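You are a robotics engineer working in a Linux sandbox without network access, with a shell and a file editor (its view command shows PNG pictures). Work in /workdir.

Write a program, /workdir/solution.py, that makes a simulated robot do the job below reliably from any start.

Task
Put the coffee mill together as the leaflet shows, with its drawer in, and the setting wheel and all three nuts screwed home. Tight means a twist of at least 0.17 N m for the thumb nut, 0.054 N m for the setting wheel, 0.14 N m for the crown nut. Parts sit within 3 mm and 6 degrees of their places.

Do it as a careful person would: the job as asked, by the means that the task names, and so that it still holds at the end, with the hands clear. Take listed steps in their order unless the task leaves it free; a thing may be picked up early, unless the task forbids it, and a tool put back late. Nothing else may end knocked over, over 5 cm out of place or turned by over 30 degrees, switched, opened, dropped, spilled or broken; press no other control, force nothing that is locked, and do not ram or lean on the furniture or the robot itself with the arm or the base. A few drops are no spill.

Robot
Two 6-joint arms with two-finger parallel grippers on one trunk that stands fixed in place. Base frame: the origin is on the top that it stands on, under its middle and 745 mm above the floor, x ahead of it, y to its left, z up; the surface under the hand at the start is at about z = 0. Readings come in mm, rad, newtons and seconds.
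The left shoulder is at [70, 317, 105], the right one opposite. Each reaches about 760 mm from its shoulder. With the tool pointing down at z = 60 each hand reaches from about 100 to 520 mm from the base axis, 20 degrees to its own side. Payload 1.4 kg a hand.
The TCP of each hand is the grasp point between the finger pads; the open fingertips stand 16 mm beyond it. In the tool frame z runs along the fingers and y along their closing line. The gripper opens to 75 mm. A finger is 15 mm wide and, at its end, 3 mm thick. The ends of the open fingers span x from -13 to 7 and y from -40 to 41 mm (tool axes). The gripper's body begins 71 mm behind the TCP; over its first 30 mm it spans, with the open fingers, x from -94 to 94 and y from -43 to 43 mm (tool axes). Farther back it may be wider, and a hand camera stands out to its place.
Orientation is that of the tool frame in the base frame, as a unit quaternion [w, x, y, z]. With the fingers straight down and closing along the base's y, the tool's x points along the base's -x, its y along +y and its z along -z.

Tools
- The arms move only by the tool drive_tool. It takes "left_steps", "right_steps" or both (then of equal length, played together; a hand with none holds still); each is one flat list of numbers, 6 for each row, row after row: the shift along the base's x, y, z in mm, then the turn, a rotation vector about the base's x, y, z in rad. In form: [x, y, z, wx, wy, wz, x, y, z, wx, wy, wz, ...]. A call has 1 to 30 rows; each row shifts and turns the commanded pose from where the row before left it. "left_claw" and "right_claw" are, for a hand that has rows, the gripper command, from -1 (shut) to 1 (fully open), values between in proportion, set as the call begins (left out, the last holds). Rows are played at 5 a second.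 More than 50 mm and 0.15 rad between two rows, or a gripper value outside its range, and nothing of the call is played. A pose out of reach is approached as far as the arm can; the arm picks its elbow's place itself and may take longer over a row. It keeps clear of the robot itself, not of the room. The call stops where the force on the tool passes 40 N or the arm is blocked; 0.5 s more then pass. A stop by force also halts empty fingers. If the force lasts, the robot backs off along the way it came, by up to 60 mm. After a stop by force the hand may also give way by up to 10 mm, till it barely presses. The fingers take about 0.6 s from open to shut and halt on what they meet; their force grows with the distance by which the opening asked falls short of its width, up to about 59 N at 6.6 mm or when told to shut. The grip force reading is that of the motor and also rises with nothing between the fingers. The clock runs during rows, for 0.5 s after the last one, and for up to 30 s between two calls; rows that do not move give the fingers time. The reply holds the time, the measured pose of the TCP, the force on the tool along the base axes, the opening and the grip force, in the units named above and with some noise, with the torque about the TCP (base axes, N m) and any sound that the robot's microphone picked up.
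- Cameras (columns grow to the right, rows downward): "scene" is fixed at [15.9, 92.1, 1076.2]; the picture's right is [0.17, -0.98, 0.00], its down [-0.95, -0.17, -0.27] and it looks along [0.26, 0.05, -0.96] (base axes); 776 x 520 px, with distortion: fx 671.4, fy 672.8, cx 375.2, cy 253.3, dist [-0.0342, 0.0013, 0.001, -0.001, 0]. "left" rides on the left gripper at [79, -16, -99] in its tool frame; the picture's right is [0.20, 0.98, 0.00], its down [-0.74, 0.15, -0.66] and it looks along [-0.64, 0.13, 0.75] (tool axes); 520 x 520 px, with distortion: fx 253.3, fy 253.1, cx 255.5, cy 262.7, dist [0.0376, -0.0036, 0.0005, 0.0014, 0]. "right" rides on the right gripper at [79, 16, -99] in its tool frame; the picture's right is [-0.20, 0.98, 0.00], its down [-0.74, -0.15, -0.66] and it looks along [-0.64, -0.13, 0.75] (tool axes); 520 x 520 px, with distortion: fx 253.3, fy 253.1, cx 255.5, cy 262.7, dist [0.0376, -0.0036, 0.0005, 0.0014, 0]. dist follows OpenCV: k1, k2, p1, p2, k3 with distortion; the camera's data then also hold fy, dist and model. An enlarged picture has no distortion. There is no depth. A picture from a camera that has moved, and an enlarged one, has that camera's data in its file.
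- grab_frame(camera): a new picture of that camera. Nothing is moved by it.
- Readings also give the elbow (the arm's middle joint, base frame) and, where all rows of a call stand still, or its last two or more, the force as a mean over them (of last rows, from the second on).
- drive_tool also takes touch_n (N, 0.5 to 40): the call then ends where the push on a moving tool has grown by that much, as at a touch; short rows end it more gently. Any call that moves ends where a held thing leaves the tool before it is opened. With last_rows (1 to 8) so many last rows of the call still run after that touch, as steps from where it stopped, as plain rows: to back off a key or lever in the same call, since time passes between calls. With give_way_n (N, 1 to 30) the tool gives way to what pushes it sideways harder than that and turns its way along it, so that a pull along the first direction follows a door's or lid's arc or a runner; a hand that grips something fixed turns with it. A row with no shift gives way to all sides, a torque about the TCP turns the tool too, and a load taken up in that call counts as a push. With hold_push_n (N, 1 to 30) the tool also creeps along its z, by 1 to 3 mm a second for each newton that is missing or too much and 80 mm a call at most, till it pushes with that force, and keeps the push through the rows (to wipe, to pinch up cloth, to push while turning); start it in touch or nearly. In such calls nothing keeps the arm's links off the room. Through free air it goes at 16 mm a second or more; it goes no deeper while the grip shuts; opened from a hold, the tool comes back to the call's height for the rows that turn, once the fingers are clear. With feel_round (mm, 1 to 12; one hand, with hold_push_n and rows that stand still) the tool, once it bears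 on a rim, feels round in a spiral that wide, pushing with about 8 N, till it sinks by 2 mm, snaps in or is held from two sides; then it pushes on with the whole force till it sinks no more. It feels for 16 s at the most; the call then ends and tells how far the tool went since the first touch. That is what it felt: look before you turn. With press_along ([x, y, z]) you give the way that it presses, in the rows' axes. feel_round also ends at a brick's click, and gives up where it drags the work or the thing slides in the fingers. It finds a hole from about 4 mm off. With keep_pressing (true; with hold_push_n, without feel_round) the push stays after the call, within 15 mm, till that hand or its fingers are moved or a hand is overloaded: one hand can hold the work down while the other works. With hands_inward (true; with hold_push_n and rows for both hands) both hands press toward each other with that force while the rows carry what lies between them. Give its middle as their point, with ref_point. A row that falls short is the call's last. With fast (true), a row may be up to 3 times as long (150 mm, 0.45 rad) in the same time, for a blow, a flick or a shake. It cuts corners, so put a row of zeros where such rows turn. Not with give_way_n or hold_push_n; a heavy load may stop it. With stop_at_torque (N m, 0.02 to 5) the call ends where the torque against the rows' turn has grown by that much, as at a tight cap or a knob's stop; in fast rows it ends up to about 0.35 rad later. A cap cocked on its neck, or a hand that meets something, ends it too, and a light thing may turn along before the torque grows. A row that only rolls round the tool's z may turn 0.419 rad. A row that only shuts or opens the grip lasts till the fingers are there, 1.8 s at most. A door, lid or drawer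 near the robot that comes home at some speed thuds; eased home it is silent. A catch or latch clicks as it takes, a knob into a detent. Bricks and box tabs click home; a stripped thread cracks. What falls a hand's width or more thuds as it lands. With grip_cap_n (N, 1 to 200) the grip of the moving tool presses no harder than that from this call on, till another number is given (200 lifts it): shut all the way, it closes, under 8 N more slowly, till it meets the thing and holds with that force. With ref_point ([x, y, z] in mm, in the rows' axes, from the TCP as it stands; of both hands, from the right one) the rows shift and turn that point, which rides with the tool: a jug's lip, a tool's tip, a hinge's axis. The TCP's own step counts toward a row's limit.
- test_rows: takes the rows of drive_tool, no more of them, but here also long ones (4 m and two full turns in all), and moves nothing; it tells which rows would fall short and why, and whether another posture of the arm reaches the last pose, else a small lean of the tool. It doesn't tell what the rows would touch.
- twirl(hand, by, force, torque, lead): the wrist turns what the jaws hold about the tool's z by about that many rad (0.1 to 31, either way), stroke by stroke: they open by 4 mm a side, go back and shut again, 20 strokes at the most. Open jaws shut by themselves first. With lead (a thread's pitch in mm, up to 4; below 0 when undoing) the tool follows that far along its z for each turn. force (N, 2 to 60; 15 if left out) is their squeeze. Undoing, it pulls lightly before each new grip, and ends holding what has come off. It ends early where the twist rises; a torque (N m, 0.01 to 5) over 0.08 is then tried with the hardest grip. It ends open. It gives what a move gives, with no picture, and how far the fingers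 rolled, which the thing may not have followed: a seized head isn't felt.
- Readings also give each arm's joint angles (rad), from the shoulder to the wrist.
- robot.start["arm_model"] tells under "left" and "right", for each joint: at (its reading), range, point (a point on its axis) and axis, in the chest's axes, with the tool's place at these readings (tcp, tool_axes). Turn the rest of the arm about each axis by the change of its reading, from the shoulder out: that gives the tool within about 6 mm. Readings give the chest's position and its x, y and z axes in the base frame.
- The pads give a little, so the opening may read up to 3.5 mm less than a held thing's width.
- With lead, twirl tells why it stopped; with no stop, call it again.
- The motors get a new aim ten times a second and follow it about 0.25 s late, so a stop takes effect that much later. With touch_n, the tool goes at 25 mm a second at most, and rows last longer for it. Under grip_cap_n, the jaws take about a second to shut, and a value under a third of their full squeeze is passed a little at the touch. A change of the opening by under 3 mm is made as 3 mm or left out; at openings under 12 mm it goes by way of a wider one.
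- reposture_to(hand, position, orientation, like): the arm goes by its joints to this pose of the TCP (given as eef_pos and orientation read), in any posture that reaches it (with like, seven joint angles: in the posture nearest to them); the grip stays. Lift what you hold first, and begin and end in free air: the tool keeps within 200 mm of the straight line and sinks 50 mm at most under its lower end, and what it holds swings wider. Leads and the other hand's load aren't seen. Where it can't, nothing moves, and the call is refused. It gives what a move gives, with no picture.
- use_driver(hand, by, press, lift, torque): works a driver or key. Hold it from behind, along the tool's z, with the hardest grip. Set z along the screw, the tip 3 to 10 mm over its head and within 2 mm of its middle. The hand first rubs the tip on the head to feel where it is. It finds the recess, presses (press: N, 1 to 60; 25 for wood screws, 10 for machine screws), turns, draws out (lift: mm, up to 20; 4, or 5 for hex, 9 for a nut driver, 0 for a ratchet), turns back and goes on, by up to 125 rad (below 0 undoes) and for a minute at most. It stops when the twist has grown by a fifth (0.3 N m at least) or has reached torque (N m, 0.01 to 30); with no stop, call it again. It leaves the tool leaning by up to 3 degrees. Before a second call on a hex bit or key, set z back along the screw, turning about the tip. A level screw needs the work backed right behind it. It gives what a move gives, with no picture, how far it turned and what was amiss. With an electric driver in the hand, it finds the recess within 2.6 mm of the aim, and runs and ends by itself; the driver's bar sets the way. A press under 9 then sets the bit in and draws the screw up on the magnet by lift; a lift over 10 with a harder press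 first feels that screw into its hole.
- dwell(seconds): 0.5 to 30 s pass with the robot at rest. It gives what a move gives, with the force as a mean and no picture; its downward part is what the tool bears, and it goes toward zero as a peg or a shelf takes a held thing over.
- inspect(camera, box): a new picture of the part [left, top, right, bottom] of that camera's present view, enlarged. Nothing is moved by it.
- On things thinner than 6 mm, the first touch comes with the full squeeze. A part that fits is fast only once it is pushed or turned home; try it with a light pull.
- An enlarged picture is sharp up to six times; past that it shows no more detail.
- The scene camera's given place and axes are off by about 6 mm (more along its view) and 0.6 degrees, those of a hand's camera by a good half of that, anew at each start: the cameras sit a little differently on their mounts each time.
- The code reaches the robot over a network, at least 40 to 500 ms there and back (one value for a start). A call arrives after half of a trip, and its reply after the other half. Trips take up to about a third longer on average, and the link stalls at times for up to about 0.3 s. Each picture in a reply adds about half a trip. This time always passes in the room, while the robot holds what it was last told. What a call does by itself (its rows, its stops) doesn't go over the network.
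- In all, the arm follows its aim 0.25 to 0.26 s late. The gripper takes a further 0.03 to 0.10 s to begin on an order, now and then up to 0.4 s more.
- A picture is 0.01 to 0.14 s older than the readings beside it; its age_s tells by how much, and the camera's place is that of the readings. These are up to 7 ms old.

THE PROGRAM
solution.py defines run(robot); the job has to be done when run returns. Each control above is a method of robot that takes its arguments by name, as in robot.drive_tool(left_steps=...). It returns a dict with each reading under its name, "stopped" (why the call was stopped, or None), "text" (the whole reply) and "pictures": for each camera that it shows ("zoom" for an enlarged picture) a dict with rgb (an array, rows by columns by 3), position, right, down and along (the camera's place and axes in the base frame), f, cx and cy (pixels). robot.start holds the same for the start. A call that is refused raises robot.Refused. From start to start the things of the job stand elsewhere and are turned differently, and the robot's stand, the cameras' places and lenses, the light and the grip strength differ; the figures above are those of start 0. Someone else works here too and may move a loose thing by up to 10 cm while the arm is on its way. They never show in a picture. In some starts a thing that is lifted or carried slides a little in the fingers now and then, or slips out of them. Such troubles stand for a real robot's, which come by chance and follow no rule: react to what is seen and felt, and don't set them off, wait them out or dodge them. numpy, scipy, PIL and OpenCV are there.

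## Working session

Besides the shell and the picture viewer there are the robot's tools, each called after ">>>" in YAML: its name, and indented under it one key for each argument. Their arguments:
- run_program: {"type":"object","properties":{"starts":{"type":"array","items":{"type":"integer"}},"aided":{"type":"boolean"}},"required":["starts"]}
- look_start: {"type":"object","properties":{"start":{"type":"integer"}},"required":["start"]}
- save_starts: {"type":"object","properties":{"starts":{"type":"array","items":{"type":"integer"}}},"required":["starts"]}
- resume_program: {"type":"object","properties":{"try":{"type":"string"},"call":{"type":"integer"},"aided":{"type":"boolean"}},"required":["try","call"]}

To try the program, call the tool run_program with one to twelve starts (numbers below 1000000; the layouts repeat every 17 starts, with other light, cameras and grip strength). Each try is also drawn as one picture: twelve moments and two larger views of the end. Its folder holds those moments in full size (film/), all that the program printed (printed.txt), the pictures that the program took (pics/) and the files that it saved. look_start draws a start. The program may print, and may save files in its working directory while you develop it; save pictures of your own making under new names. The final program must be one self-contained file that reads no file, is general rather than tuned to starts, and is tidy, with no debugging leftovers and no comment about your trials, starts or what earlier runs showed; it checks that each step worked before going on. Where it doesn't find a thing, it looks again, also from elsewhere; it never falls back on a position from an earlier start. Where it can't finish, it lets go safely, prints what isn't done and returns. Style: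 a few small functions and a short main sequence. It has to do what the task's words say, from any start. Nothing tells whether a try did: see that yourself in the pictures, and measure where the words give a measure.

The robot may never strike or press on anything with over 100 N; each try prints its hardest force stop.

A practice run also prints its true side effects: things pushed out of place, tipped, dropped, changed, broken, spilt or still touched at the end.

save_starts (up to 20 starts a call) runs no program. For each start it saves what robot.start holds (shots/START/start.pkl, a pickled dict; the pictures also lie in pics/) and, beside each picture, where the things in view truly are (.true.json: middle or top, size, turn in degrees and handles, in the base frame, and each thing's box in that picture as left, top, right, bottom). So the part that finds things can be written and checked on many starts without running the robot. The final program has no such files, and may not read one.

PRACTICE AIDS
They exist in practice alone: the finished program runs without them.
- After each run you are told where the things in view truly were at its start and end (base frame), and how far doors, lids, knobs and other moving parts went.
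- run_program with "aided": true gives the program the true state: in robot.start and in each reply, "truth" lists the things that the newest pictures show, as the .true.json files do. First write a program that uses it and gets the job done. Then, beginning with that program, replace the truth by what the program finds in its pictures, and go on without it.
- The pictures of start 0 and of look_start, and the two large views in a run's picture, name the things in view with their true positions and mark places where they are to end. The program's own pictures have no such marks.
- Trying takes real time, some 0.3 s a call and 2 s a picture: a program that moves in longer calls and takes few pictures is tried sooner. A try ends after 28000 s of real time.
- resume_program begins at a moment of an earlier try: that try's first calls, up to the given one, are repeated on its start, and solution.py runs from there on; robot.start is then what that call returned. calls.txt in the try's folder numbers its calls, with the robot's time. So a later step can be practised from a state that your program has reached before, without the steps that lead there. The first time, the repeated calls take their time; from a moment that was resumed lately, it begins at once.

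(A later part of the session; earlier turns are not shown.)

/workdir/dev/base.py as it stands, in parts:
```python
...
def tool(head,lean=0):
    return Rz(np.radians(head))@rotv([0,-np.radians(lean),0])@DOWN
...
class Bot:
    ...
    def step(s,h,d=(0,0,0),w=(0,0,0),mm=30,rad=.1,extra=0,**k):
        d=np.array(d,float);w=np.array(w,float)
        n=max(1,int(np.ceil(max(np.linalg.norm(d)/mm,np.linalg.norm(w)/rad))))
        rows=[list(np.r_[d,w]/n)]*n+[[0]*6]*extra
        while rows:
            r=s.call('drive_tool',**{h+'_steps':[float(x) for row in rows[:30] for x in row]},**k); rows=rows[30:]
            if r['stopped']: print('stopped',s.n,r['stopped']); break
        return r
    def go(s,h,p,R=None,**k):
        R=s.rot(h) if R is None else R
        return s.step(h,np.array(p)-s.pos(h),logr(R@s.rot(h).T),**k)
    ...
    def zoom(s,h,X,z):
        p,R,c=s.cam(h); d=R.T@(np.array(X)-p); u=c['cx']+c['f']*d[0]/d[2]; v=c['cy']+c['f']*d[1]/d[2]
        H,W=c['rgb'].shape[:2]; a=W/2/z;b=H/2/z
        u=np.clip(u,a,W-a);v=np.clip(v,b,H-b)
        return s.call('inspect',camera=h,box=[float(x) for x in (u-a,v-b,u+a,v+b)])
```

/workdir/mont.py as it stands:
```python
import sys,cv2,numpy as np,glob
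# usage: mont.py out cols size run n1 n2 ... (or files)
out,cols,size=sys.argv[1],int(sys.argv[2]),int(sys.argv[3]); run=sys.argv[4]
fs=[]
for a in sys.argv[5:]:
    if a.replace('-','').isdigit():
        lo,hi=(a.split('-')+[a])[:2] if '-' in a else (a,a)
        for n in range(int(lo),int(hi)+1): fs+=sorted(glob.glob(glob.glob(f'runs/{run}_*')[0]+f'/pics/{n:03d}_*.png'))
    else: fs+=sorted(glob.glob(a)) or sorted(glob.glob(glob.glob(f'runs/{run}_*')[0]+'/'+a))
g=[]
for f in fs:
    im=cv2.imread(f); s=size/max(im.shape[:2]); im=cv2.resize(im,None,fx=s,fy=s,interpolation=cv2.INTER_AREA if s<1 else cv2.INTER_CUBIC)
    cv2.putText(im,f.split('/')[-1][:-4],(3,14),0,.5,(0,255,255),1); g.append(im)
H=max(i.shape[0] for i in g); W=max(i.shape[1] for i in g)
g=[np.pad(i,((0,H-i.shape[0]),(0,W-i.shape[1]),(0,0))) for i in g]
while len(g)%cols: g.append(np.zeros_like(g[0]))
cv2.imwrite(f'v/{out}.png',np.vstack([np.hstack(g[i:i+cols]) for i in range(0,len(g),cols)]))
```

View /workdir/v/a.png

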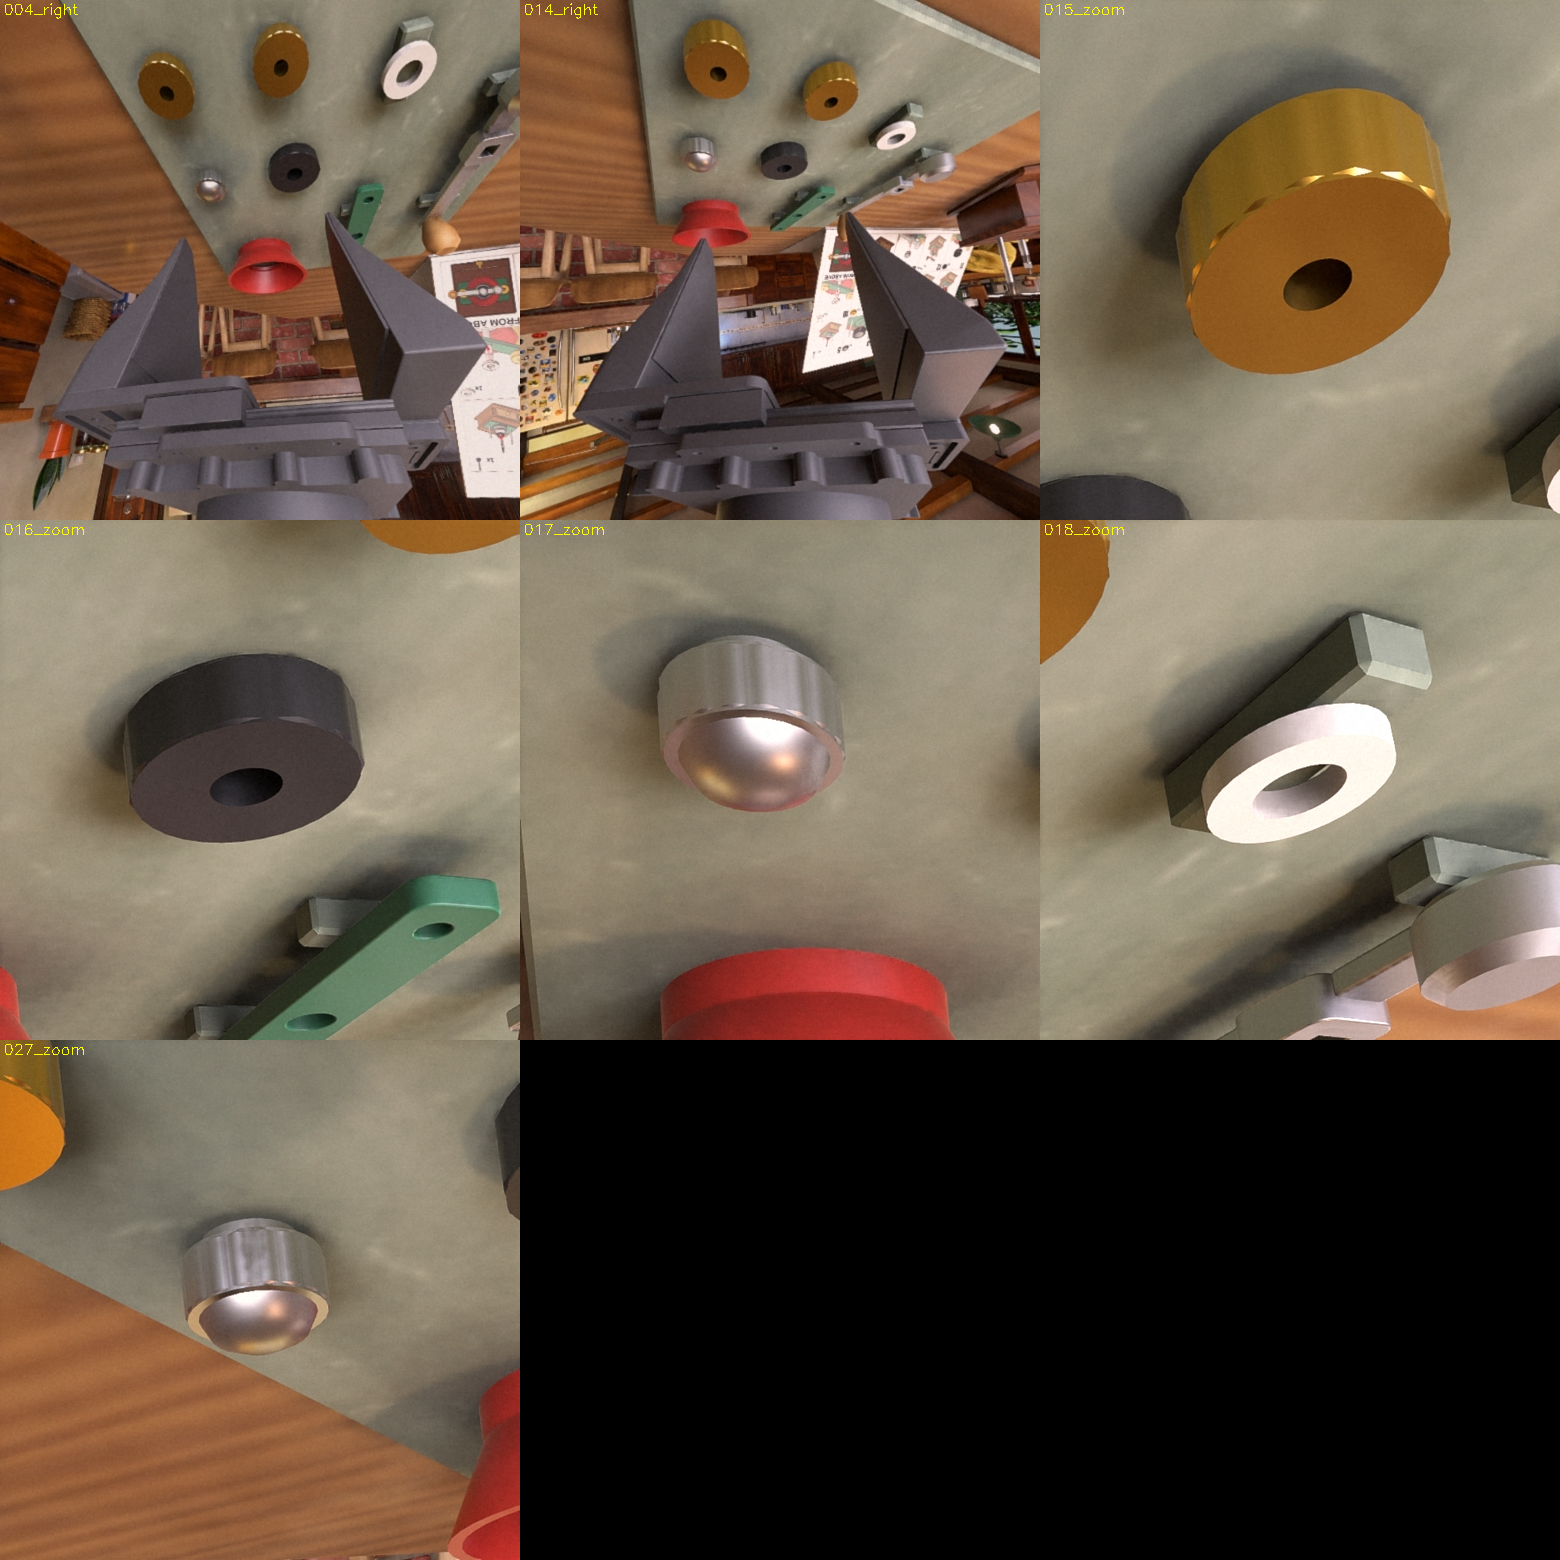

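View /workdir/v/b.png

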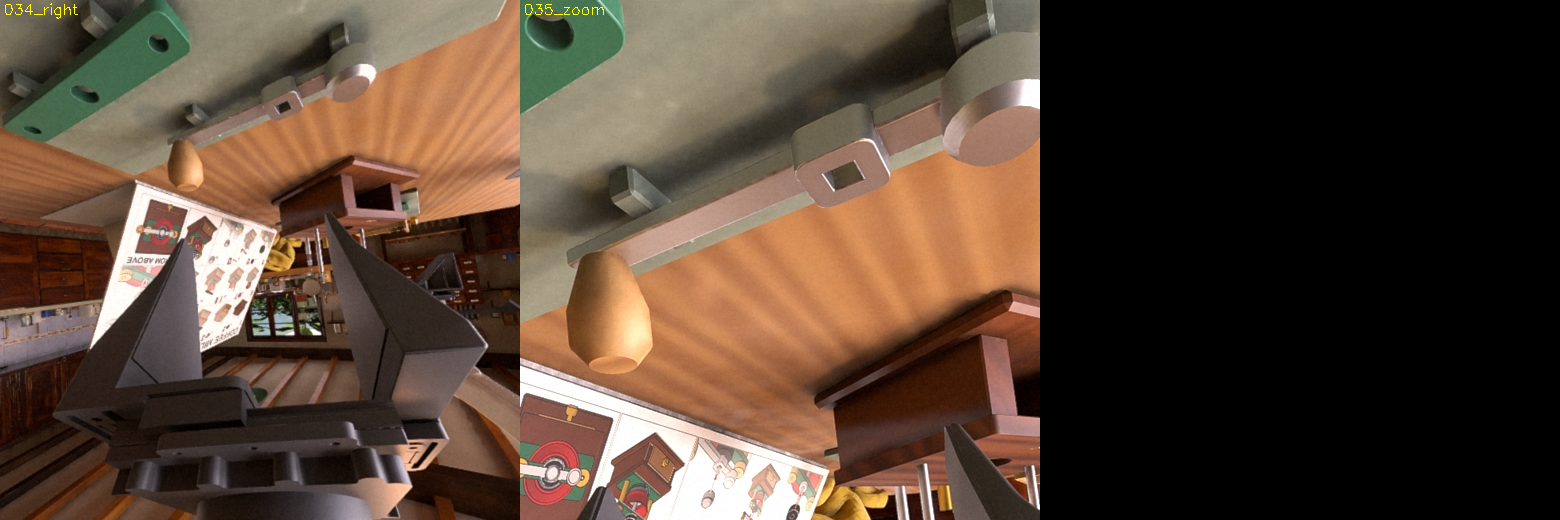

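View /workdir/v/c.png

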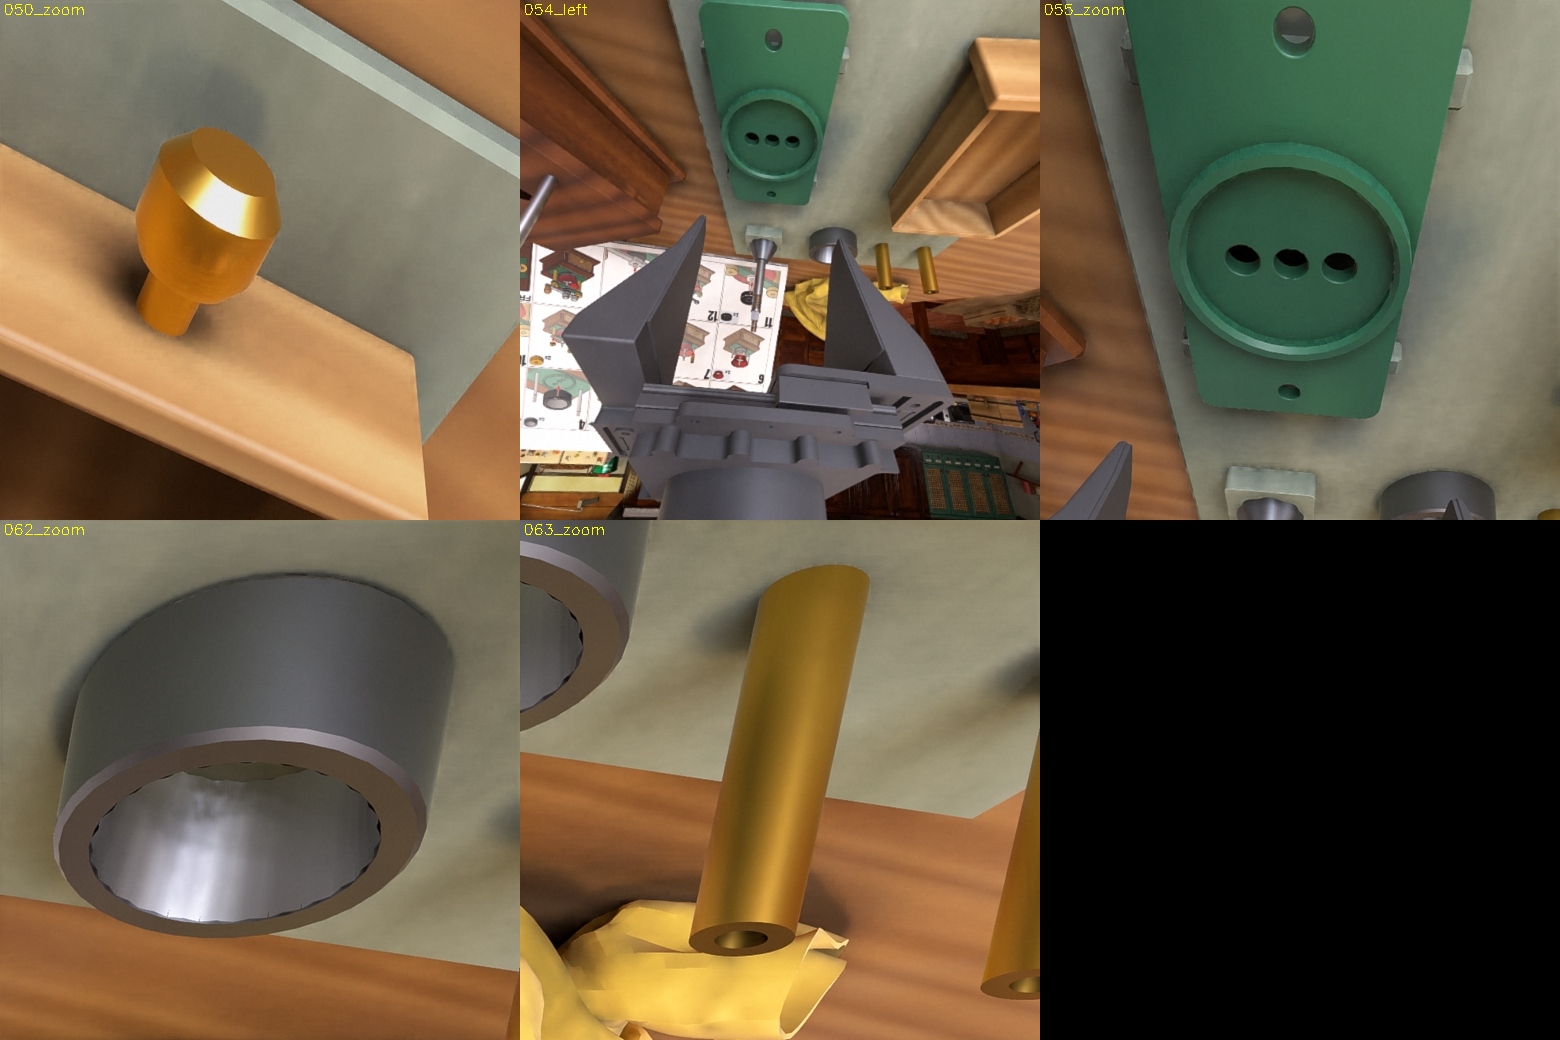

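```bash
cd /workdir; ls runs/004_start0/pics | grep png | tr '\n' ' '; python3 -c "
import json
for l in open('runs/004_start0/log.jsonl'):
    d=json.loads(l); print(d['n'],d['name'][:5],round(d['wall'],1),d['r'].get('time'),end=' | ')
"; python3 mont.py a 3 520 004 36-38 42-43 49 59-61 ; python3 mont.py b 3 520 004 67-75
```

```text
000_left.png 000_right.png 000_scene.png 004_right.png 005_zoom.png 006_zoom.png 007_zoom.png 008_zoom.png 009_zoom.png 010_zoom.png 014_right.png 015_zoom.png 016_zoom.png 017_zoom.png 018_zoom.png 019_zoom.png 020_zoom.png 023_right.png 024_zoom.png 026_zoom.png 027_zoom.png 028_zoom.png 029_zoom.png 030_zoom.png 034_right.png 035_zoom.png 036_zoom.png 037_zoom.png 038_zoom.png 041_right.png 042_zoom.png 048_left.png 049_zoom.png 050_zoom.png 054_left.png 055_zoom.png 058_left.png 059_zoom.png 060_zoom.png 061_zoom.png 062_zoom.png 063_zoom.png 067_left.png 068_zoom.png 069_zoom.png 070_zoom.png 071_zoom.png 1 drive 0.8 1.4 | 2 drive 0.7 2.8 | 3 drive 0.4 3.6 | 4 grab_ 0.7 None | 5 inspe 0.4 None | 6 inspe 0.3 None | 7 inspe 0.3 None | 8 inspe 0.3 None | 9 inspe 0.4 None | 10 inspe 0.4 None | 11 drive 1.1 6.5 | 12 drive 0.6 7.3 | 13 grab_ 0.6 None | 14 inspe 0.3 None | 15 inspe 0.4 None | 16 inspe 0.3 None | 17 inspe 0.3 None | 18 inspe 0.4 None | 19 inspe 0.4 None | 20 drive 1.2 10.6 | 21 drive 0.4 11.4 | 22 grab_ 1.6 None | 23 inspe 0.4 None | 24 inspe 0.5 None | 25 inspe 0.3 None | 26 inspe 0.3 None | 27 inspe 0.4 None | 28 inspe 0.4 None | 29 drive 2.0 16.1 | 30 drive 0.4 16.9 | 31 grab_ 0.8 None | 32 inspe 0.4 None | 33 inspe 0.4 None | 34 inspe 0.4 None | 35 inspe 0.4 None | 36 drive 1.7 20.7 | 37 drive 0.5 21.5 | 38 grab_ 0.5 None | 39 inspe 0.4 None | 40 drive 1.0 23.6 | 41 drive 1.1 25.1 | 42 drive 0.7 26.3 | 43 drive 0.4 27.1 |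 44 grab_ 0.5 None | 45 inspe 0.4 None | 46 inspe 0.4 None | 47 drive 0.9 29.1 | 48 drive 0.6 29.9 | 49 grab_ 0.5 None | 50 inspe 0.4 None | 51 drive 1.1 32.2 | 52 drive 0.4 33.0 | 53 grab_ 0.5 None | 54 inspe 0.5 None | 55 inspe 0.4 None | 56 inspe 0.4 None | 57 inspe 0.3 None | 58 inspe 0.3 None | 59 drive 1.1 36.0 | 60 drive 0.6 36.8 | 61 grab_ 0.5 None | 62 inspe 0.4 None | 63 inspe 0.4 None | 64 inspe 0.3 None | 65 inspe 0.3 None | 
```

View /workdir/v/a.png

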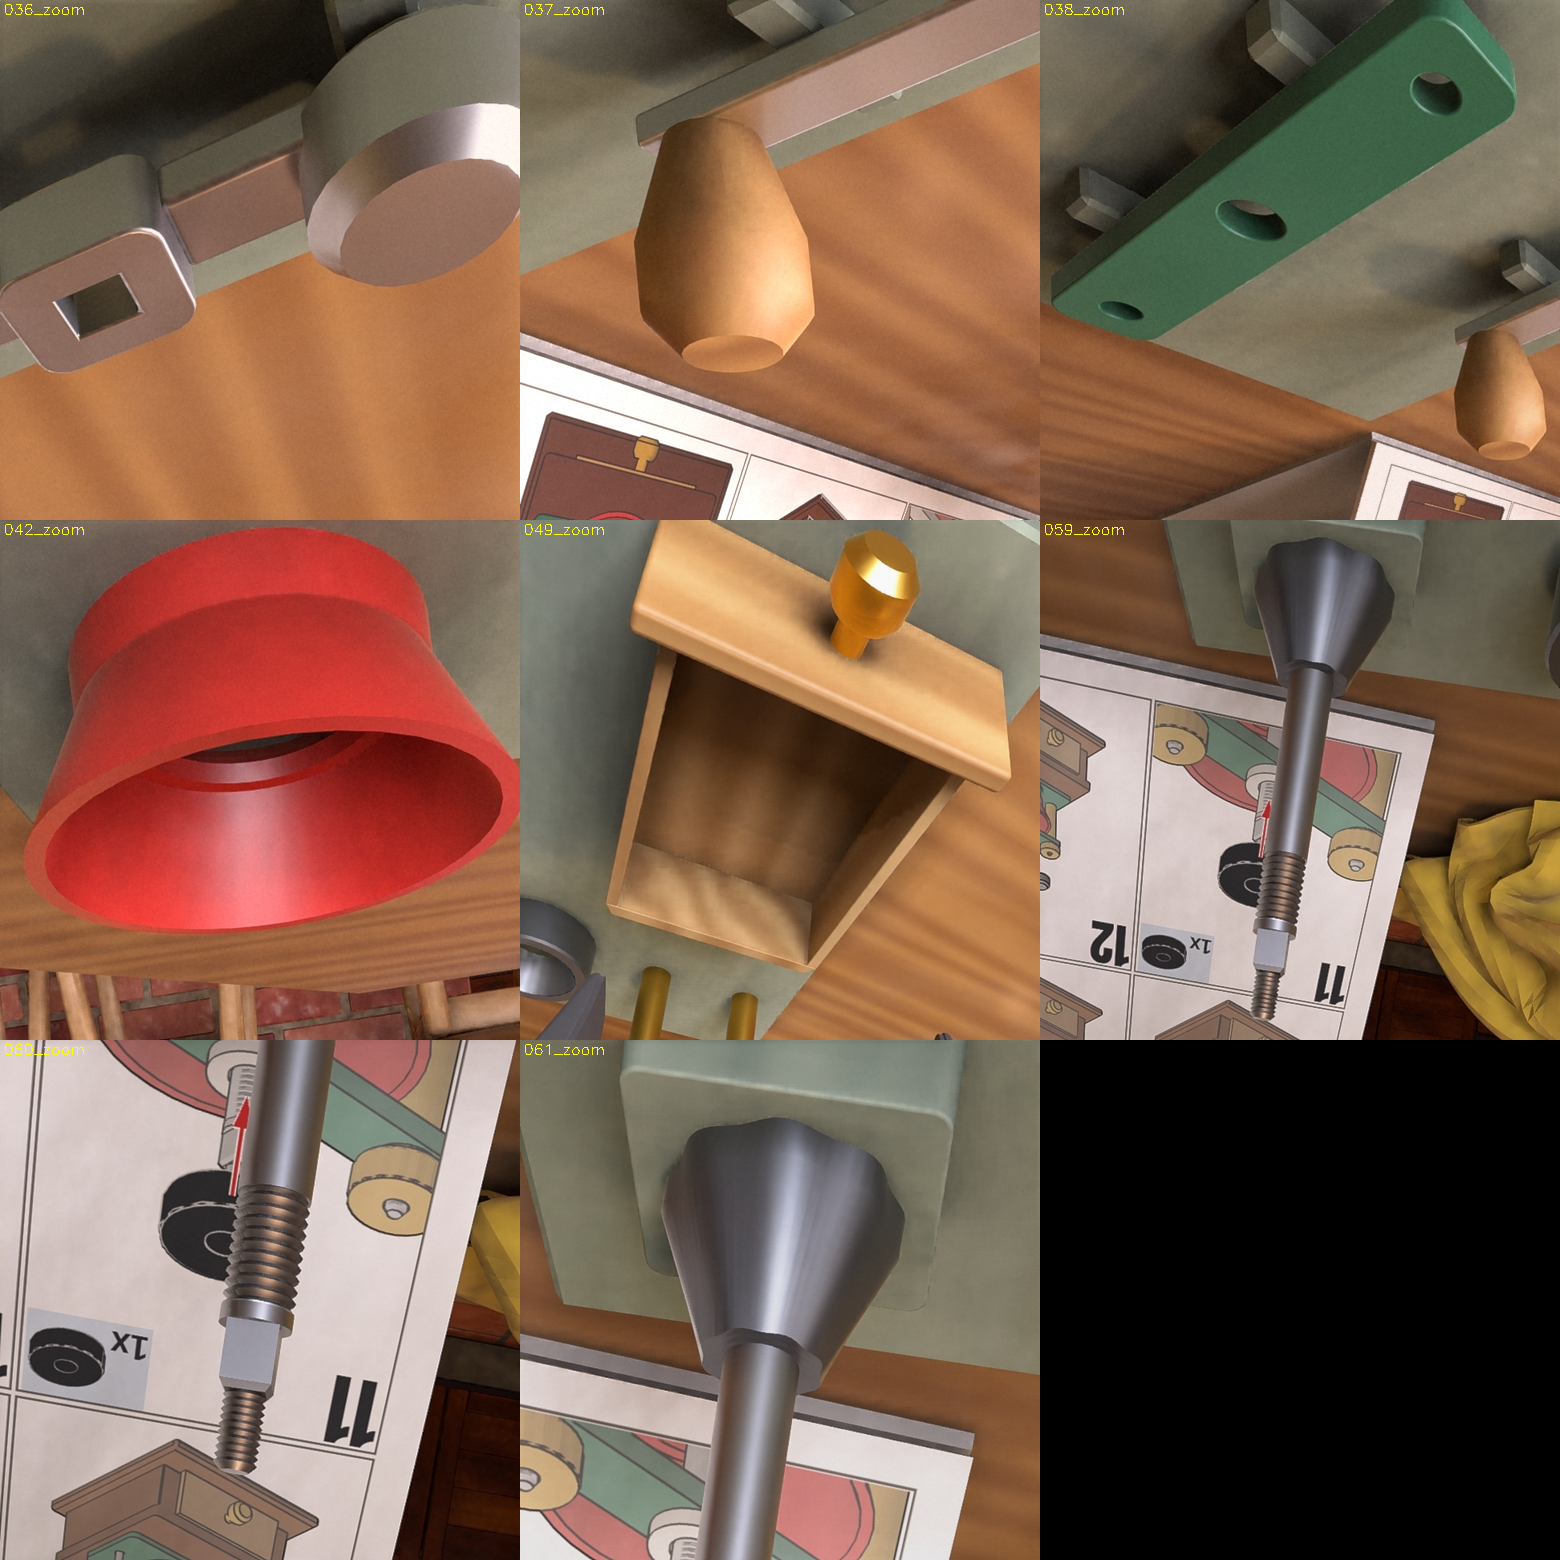

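View /workdir/v/b.png

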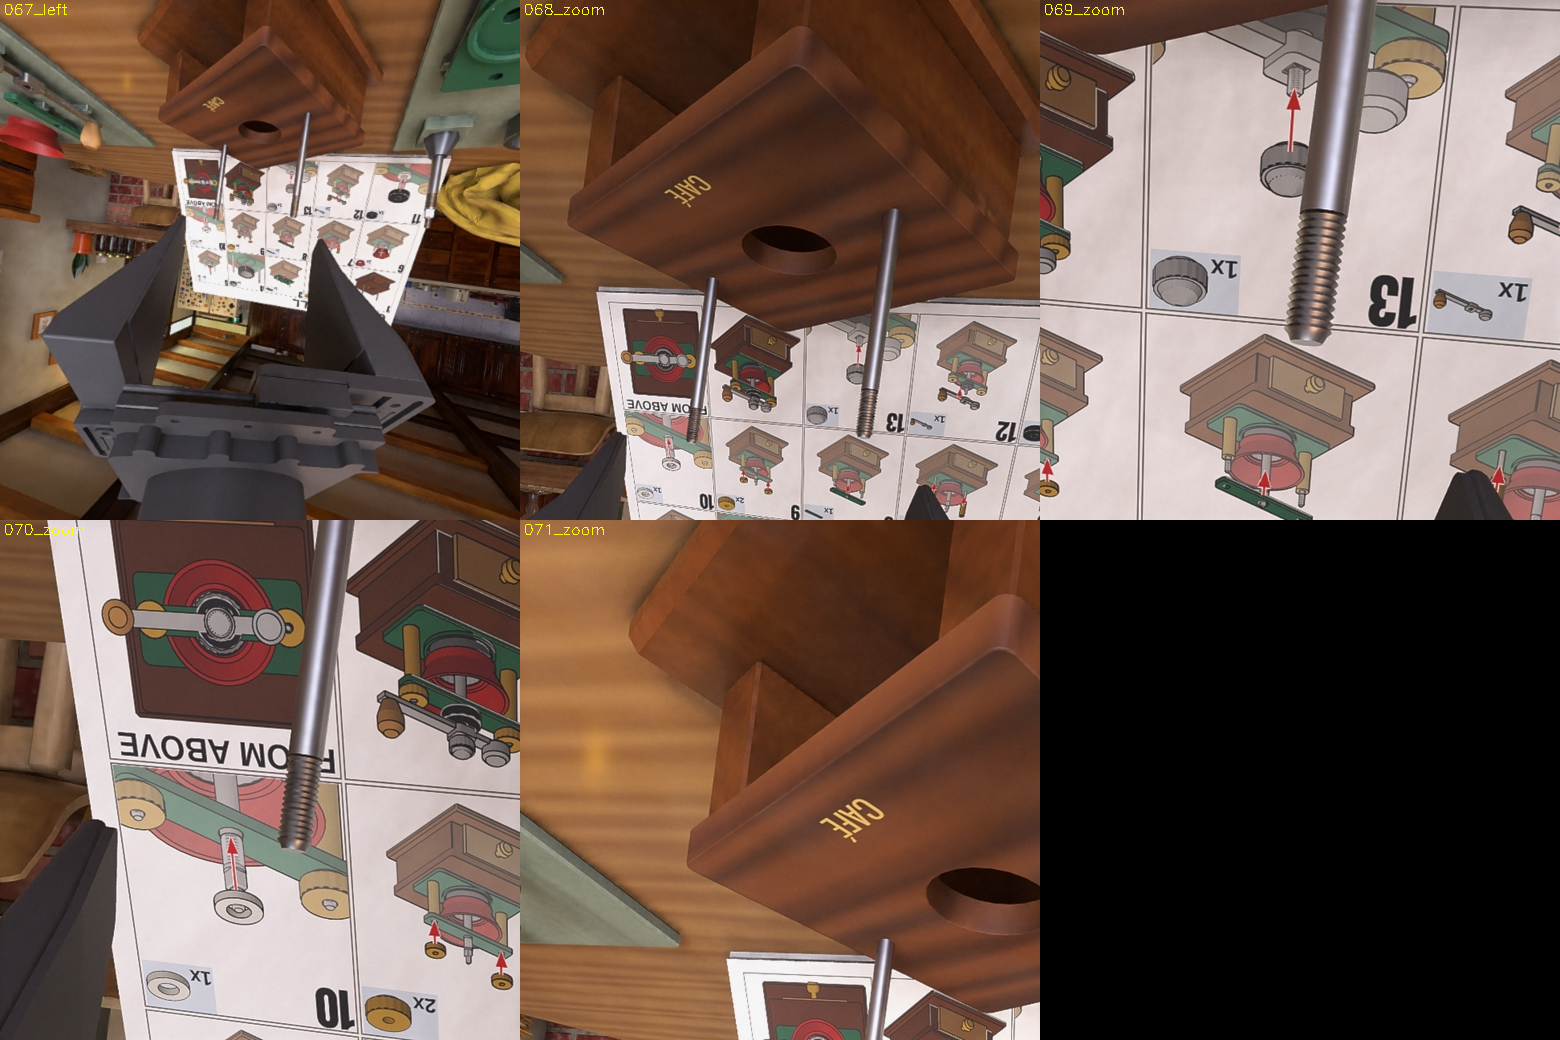

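```bash
cd /workdir; df -h . | tail -1
cat > lay.py <<'E'
import json,numpy as np
acc={}
for i in range(17):
    th={}
    for c in ['scene','left','right']:
        for t in json.load(open(f'shots/{i}/pics/000_{c}.true.json'))['things']: th[(t['name'],tuple(t['centre']))]=t
    th=list(th.values())
    for b,names in (('burr board',['grounds drawer','burr seat','burr ring','burr spindle','brass pillar']),('crank board',['bean hopper','bearing bridge','thrust washer','mill crank','thumb nut','setting wheel','crown nut'])):
        B=[t for t in th if t['name']==b]
        if not B: continue
        B=B[0]; a=np.radians(B['yaw']); R=np.array([[np.cos(a),np.sin(a)],[-np.sin(a),np.cos(a)]])
        for t in th:
            if t['name'] in names:
                d=R@(np.array(t['centre'])-B['centre'])[:2]; acc.setdefault((t['name'],round(d[0]/46) if t['name'] in('brass pillar','thumb nut') else 0),[]).append(d)
for k,v in acc.items(): print(k,len(v),np.mean(v,0).round(1),np.std(v,0).round(1))
E
python3 lay.py
cat > solution.py <<'E'
import sys; sys.path.insert(0,'/workdir/dev')
from base import *
def run(robot):
    b=Bot(robot)
    T={}
    for t in robot.start['truth']: T.setdefault(t['name'],np.array(t['centre']))
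    b.go('left',[100,620,150],tool(80,20)); b.go('right',[100,-620,150],tool(-80,20))
    r=b.call('inspect',camera='scene',box=[0,0,776,520]); print(r['text'])
    for n,z in (('mill box',4),('grounds drawer',5),('burr seat',6),('burr ring',6),('burr spindle',6),('brass pillar',6),('bean hopper',6),('bearing bridge',6),('mill crank',6),('setting wheel',6),('thumb nut',6)):
        if n in T: b.zoom('scene',T[n],z)
    for h in ('left','right'):
        for g in (1,0,-1):
            b.step(h,extra=2,**{h+'_claw':g}); print(h,g,b.r[h+'_grip_width'])
            r=b.call('inspect',camera=h,box=[0,0,520,520]); print(r['text'])
            b.call('inspect',camera=h,box=[160,170,360,370])
E
cat >> dev/base.py <<'E'
import cv2,os,pickle
_call=Bot.call
def call(s,name,**k):
    r=_call(s,name,**k)
    for c,p in r.get('pictures',{}).items():
        os.makedirs('my',exist_ok=True); cv2.imwrite(f'my/{s.n:04d}.jpg',p['rgb'][...,::-1],[1,95])
        pickle.dump(dict({a:b for a,b in p.items() if a!='rgb'},camera=k['camera'],truth=r.get('truth'),read={a:b for a,b in s.r.items() if a not in('pictures','text','truth')}),open(f'my/{s.n:04d}.pkl','wb'))
    return r
Bot.call=call
E
python3 - <<'E'
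s=open('/workdir/mont.py').read()
s=s.replace("+f'/pics/{n:03d}_*.png'","+f'/my/{n:04d}*.jpg'")
open('/workdir/mont.py','w').write(s)
E
```

```text
/dev/vda        252G  1.5G   80G   2% /
('bean hopper', 0) 13 [65.  79.9] [0.4 0.6]
('bearing bridge', 0) 13 [-24.9  49.7] [0.4 0.4]
('thrust washer', 0) 13 [-24.9 -85.2] [0.7 0.4]
('mill crank', 0) 13 [-87.9 -11.3] [0.4 0.5]
('thumb nut', 1) 13 [  35.1 -100.1] [0.7 0.5]
('thumb nut', 2) 10 [  90.2 -100.2] [0.8 0.7]
('setting wheel', 0) 13 [ 30.1 -35.1] [0.3 0.6]
('crown nut', 0) 12 [ 90.  -35.2] [0.3 0.7]
('grounds drawer', 0) 7 [-61.9 -64.3] [0.5 0.3]
('burr seat', 0) 7 [ 72.3 -57.9] [0.4 0.6]
('burr ring', 0) 7 [ 4.1 75.1] [0.4 0.4]
('burr spindle', 0) 7 [80.  80.2] [0.5 0.8]
('brass pillar', -2) 7 [-98.  80.] [0.5 0.5]
('brass pillar', -1) 7 [-52.2  80.1] [0.6 0.3]
```

>>> run_program:
  starts: [0,2,5]
  aided: true

```text
start 0: the program ran to its end; ended at 19 s after 32 calls; force stops 0; side effects: none; picture: runs/005_start0/film.png
truly, at the start (base frame, mm): mill box middle [335.0, 201.0, 69.0], turned -58.0 degrees; grounds drawer middle [273.0, 498.0, 29.0], turned -83.0 degrees; burr seat middle [297.0, 366.0, 21.0], turned 7.0 degrees; burr ring middle [420.0, 451.0, 18.0], turned -83.0 degrees; burr spindle middle [435.0, 376.0, 64.0], turned -83.0 degrees; bean hopper middle [447.0, -203.0, 24.0], turned -90.0 degrees; brass pillar middle [412.0, 553.0, 33.0], turned -83.0 degrees; brass pillar middle [418.0, 507.0, 33.0], turned -83.0 degrees; bearing bridge middle [416.0, -113.0, 19.0], turned 0.0 degrees; thrust washer middle [281.0, -114.0, 18.0], turned -90.0 degrees; mill crank middle [355.0, -50.0, 34.0], turned 0.0 degrees; thumb nut middle [267.0, -174.0, 14.0], turned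 -90.0 degrees; thumb nut middle [267.0, -229.0, 14.0], turned -90.0 degrees; setting wheel middle [332.0, -168.0, 13.0], turned -90.0 degrees; crown nut middle [332.0, -228.0, 17.0], turned -90.0 degrees; crank board middle [367.0, -138.0, 8.0], turned -90.0 degrees
truly, at the end (base frame, mm): mill box middle [335.0, 201.0, 69.0], turned -58.0 degrees; grounds drawer middle [273.0, 498.0, 29.0], turned -83.0 degrees; burr seat middle [297.0, 366.0, 21.0], turned 7.0 degrees; burr ring middle [420.0, 451.0, 18.0], turned -83.0 degrees; burr spindle middle [435.0, 376.0, 64.0], turned -83.0 degrees; bean hopper middle [447.0, -203.0, 24.0], turned -90.0 degrees; brass pillar middle [412.0, 553.0, 33.0], turned -83.0 degrees; brass pillar middle [418.0, 507.0, 33.0], turned -83.0 degrees; bearing bridge middle [416.0, -113.0, 19.0], turned 0.0 degrees; thrust washer middle [281.0, -114.0, 18.0], turned -90.0 degrees; mill crank middle [355.0, -50.0, 34.0], turned 0.0 degrees; thumb nut middle [267.0, -174.0, 14.0], turned -90.0 degrees; thumb nut middle [267.0, -229.0, 14.0], turned -90.0 degrees; setting wheel middle [332.0, -168.0, 13.0], turned -90.0 degrees; crown nut middle [332.0, -228.0, 17.0], turned -90.0 degrees; burr board middle [345.0, 445.0, 11.0], turned -83.0 degrees
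0.98 times; it has an f, cx and cy of its own
left 1 74.9
1.03 times; it has an f, cx and cy of its own
left 0 38.2
1.03 times; it has an f, cx and cy of its own
left -1 0.0
1.03 times; it has an f, cx and cy of its own
right 1 74.9
1.03 times; it has an f, cx and cy of its own
right 0 38.2
1.03 times; it has an f, cx and cy of its own
right -1 0.0
1.03 times; it has an f, cx and cy of its own

start 2: the program ran to its end; ended at 29 s after 32 calls; force stops 0; side effects: none; picture: runs/005_start2/film.png
truly, at the start (base frame, mm): mill box middle [292.0, 182.0, 69.0], turned -93.0 degrees; grounds drawer middle [255.0, 519.0, 29.0], turned -85.0 degrees; burr seat middle [274.0, 386.0, 21.0], turned 5.0 degrees; burr ring middle [400.0, 466.0, 18.0], turned -85.0 degrees; burr spindle middle [413.0, 391.0, 64.0], turned -85.0 degrees; bean hopper middle [443.0, -175.0, 24.0], turned -88.0 degrees; brass pillar middle [396.0, 568.0, 33.0], turned -85.0 degrees; brass pillar middle [400.0, 523.0, 33.0], turned -85.0 degrees; bearing bridge middle [410.0, -86.0, 19.0], turned 2.0 degrees; thrust washer middle [275.0, -90.0, 18.0], turned -88.0 degrees; mill crank middle [347.0, -25.0, 34.0], turned 2.0 degrees; thumb nut middle [262.0, -151.0, 14.0], turned -88.0 degrees; thumb nut middle [264.0, -206.0, 14.0], turned -88.0 degrees; setting wheel middle [327.0, -144.0, 13.0], turned -88.0 degrees; crown nut middle [329.0, -204.0, 17.0], turned -88.0 degrees; burr board middle [325.0, 463.0, 11.0], turned -85.0 degrees
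truly, at the end (base frame, mm): mill box middle [292.0, 182.0, 69.0], turned -93.0 degrees; grounds drawer middle [255.0, 519.0, 29.0], turned -85.0 degrees; burr seat middle [274.0, 386.0, 21.0], turned 5.0 degrees; burr ring middle [400.0, 466.0, 18.0], turned -85.0 degrees; burr spindle middle [413.0, 391.0, 64.0], turned -85.0 degrees; bean hopper middle [443.0, -175.0, 24.0], turned -88.0 degrees; brass pillar middle [396.0, 568.0, 33.0], turned -85.0 degrees; brass pillar middle [400.0, 523.0, 33.0], turned -85.0 degrees; bearing bridge middle [410.0, -86.0, 19.0], turned 2.0 degrees; thrust washer middle [275.0, -90.0, 18.0], turned -88.0 degrees; mill crank middle [347.0, -25.0, 34.0], turned 2.0 degrees; thumb nut middle [262.0, -151.0, 14.0], turned -88.0 degrees; thumb nut middle [264.0, -206.0, 14.0], turned -88.0 degrees; setting wheel middle [327.0, -144.0, 13.0], turned -88.0 degrees; crown nut middle [329.0, -204.0, 17.0], turned -88.0 degrees; burr board middle [325.0, 463.0, 11.0], turned -85.0 degrees
0.98 times; it has an f, cx and cy of its own
left 1 75.0
1.03 times; it has an f, cx and cy of its own
left 0 38.1
1.03 times; it has an f, cx and cy of its own
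left -1 0.0
1.03 times; it has an f, cx and cy of its own
right 1 75.0
1.03 times; it has an f, cx and cy of its own
right 0 38.1
1.03 times; it has an f, cx and cy of its own
right -1 0.0
1.03 times; it has an f, cx and cy of its own

start 5: the program ran to its end; ended at 18 s after 32 calls; force stops 0; side effects: none; picture: runs/005_start5/film.png
truly, at the start (base frame, mm): mill box middle [322.0, 195.0, 69.0], turned -96.0 degrees; grounds drawer middle [285.0, 524.0, 29.0], turned -89.0 degrees; burr seat middle [294.0, 390.0, 21.0], turned 1.0 degrees; burr ring middle [426.0, 461.0, 18.0], turned -89.0 degrees; burr spindle middle [432.0, 385.0, 64.0], turned -89.0 degrees; bean hopper middle [446.0, -169.0, 24.0], turned -90.0 degrees; brass pillar middle [428.0, 563.0, 33.0], turned -89.0 degrees; brass pillar middle [429.0, 517.0, 33.0], turned -89.0 degrees; bearing bridge middle [415.0, -79.0, 19.0], turned 0.0 degrees; thrust washer middle [280.0, -80.0, 18.0], turned -90.0 degrees; mill crank middle [354.0, -16.0, 34.0], turned 0.0 degrees; thumb nut middle [266.0, -140.0, 14.0], turned -90.0 degrees; thumb nut middle [266.0, -195.0, 14.0], turned -90.0 degrees; setting wheel middle [331.0, -134.0, 13.0], turned -90.0 degrees; crown nut middle [331.0, -194.0, 17.0], turned -90.0 degrees; crank board middle [365.0, -104.0, 8.0], turned -90.0 degrees
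truly, at the end (base frame, mm): mill box middle [322.0, 195.0, 69.0], turned -96.0 degrees; grounds drawer middle [285.0, 524.0, 29.0], turned -89.0 degrees; burr seat middle [294.0, 390.0, 21.0], turned 1.0 degrees; burr ring middle [426.0, 461.0, 18.0], turned -89.0 degrees; burr spindle middle [432.0, 385.0, 64.0], turned -89.0 degrees; bean hopper middle [446.0, -169.0, 24.0], turned -90.0 degrees; brass pillar middle [428.0, 563.0, 33.0], turned -89.0 degrees; brass pillar middle [429.0, 517.0, 33.0], turned -89.0 degrees; bearing bridge middle [415.0, -79.0, 19.0], turned 0.0 degrees; thrust washer middle [280.0, -80.0, 18.0], turned -90.0 degrees; mill crank middle [354.0, -16.0, 34.0], turned 0.0 degrees; thumb nut middle [266.0, -140.0, 14.0], turned -90.0 degrees; thumb nut middle [266.0, -195.0, 14.0], turned -90.0 degrees; setting wheel middle [331.0, -134.0, 13.0], turned -90.0 degrees; crown nut middle [331.0, -194.0, 17.0], turned -90.0 degrees; burr board middle [351.0, 463.0, 11.0], turned -89.0 degrees
0.98 times; it has an f, cx and cy of its own
left 1 75.0
1.03 times; it has an f, cx and cy of its own
left 0 38.0
1.03 times; it has an f, cx and cy of its own
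left -1 0.0
1.03 times; it has an f, cx and cy of its own
right 1 75.0
1.03 times; it has an f, cx and cy of its own
right 0 38.0
1.03 times; it has an f, cx and cy of its own
right -1 0.0
1.03 times; it has an f, cx and cy of its own
```

```bash
cd /workdir; sed -i "s/glob.glob(f'runs\/{run}_\*')\[0\]/glob.glob(f'runs\/{run}*')[0]/g" mont.py; python3 mont.py a 2 776 005_start2 4-5; python3 mont.py b 3 520 005_start2 16-23
```

```text
(no output)
```

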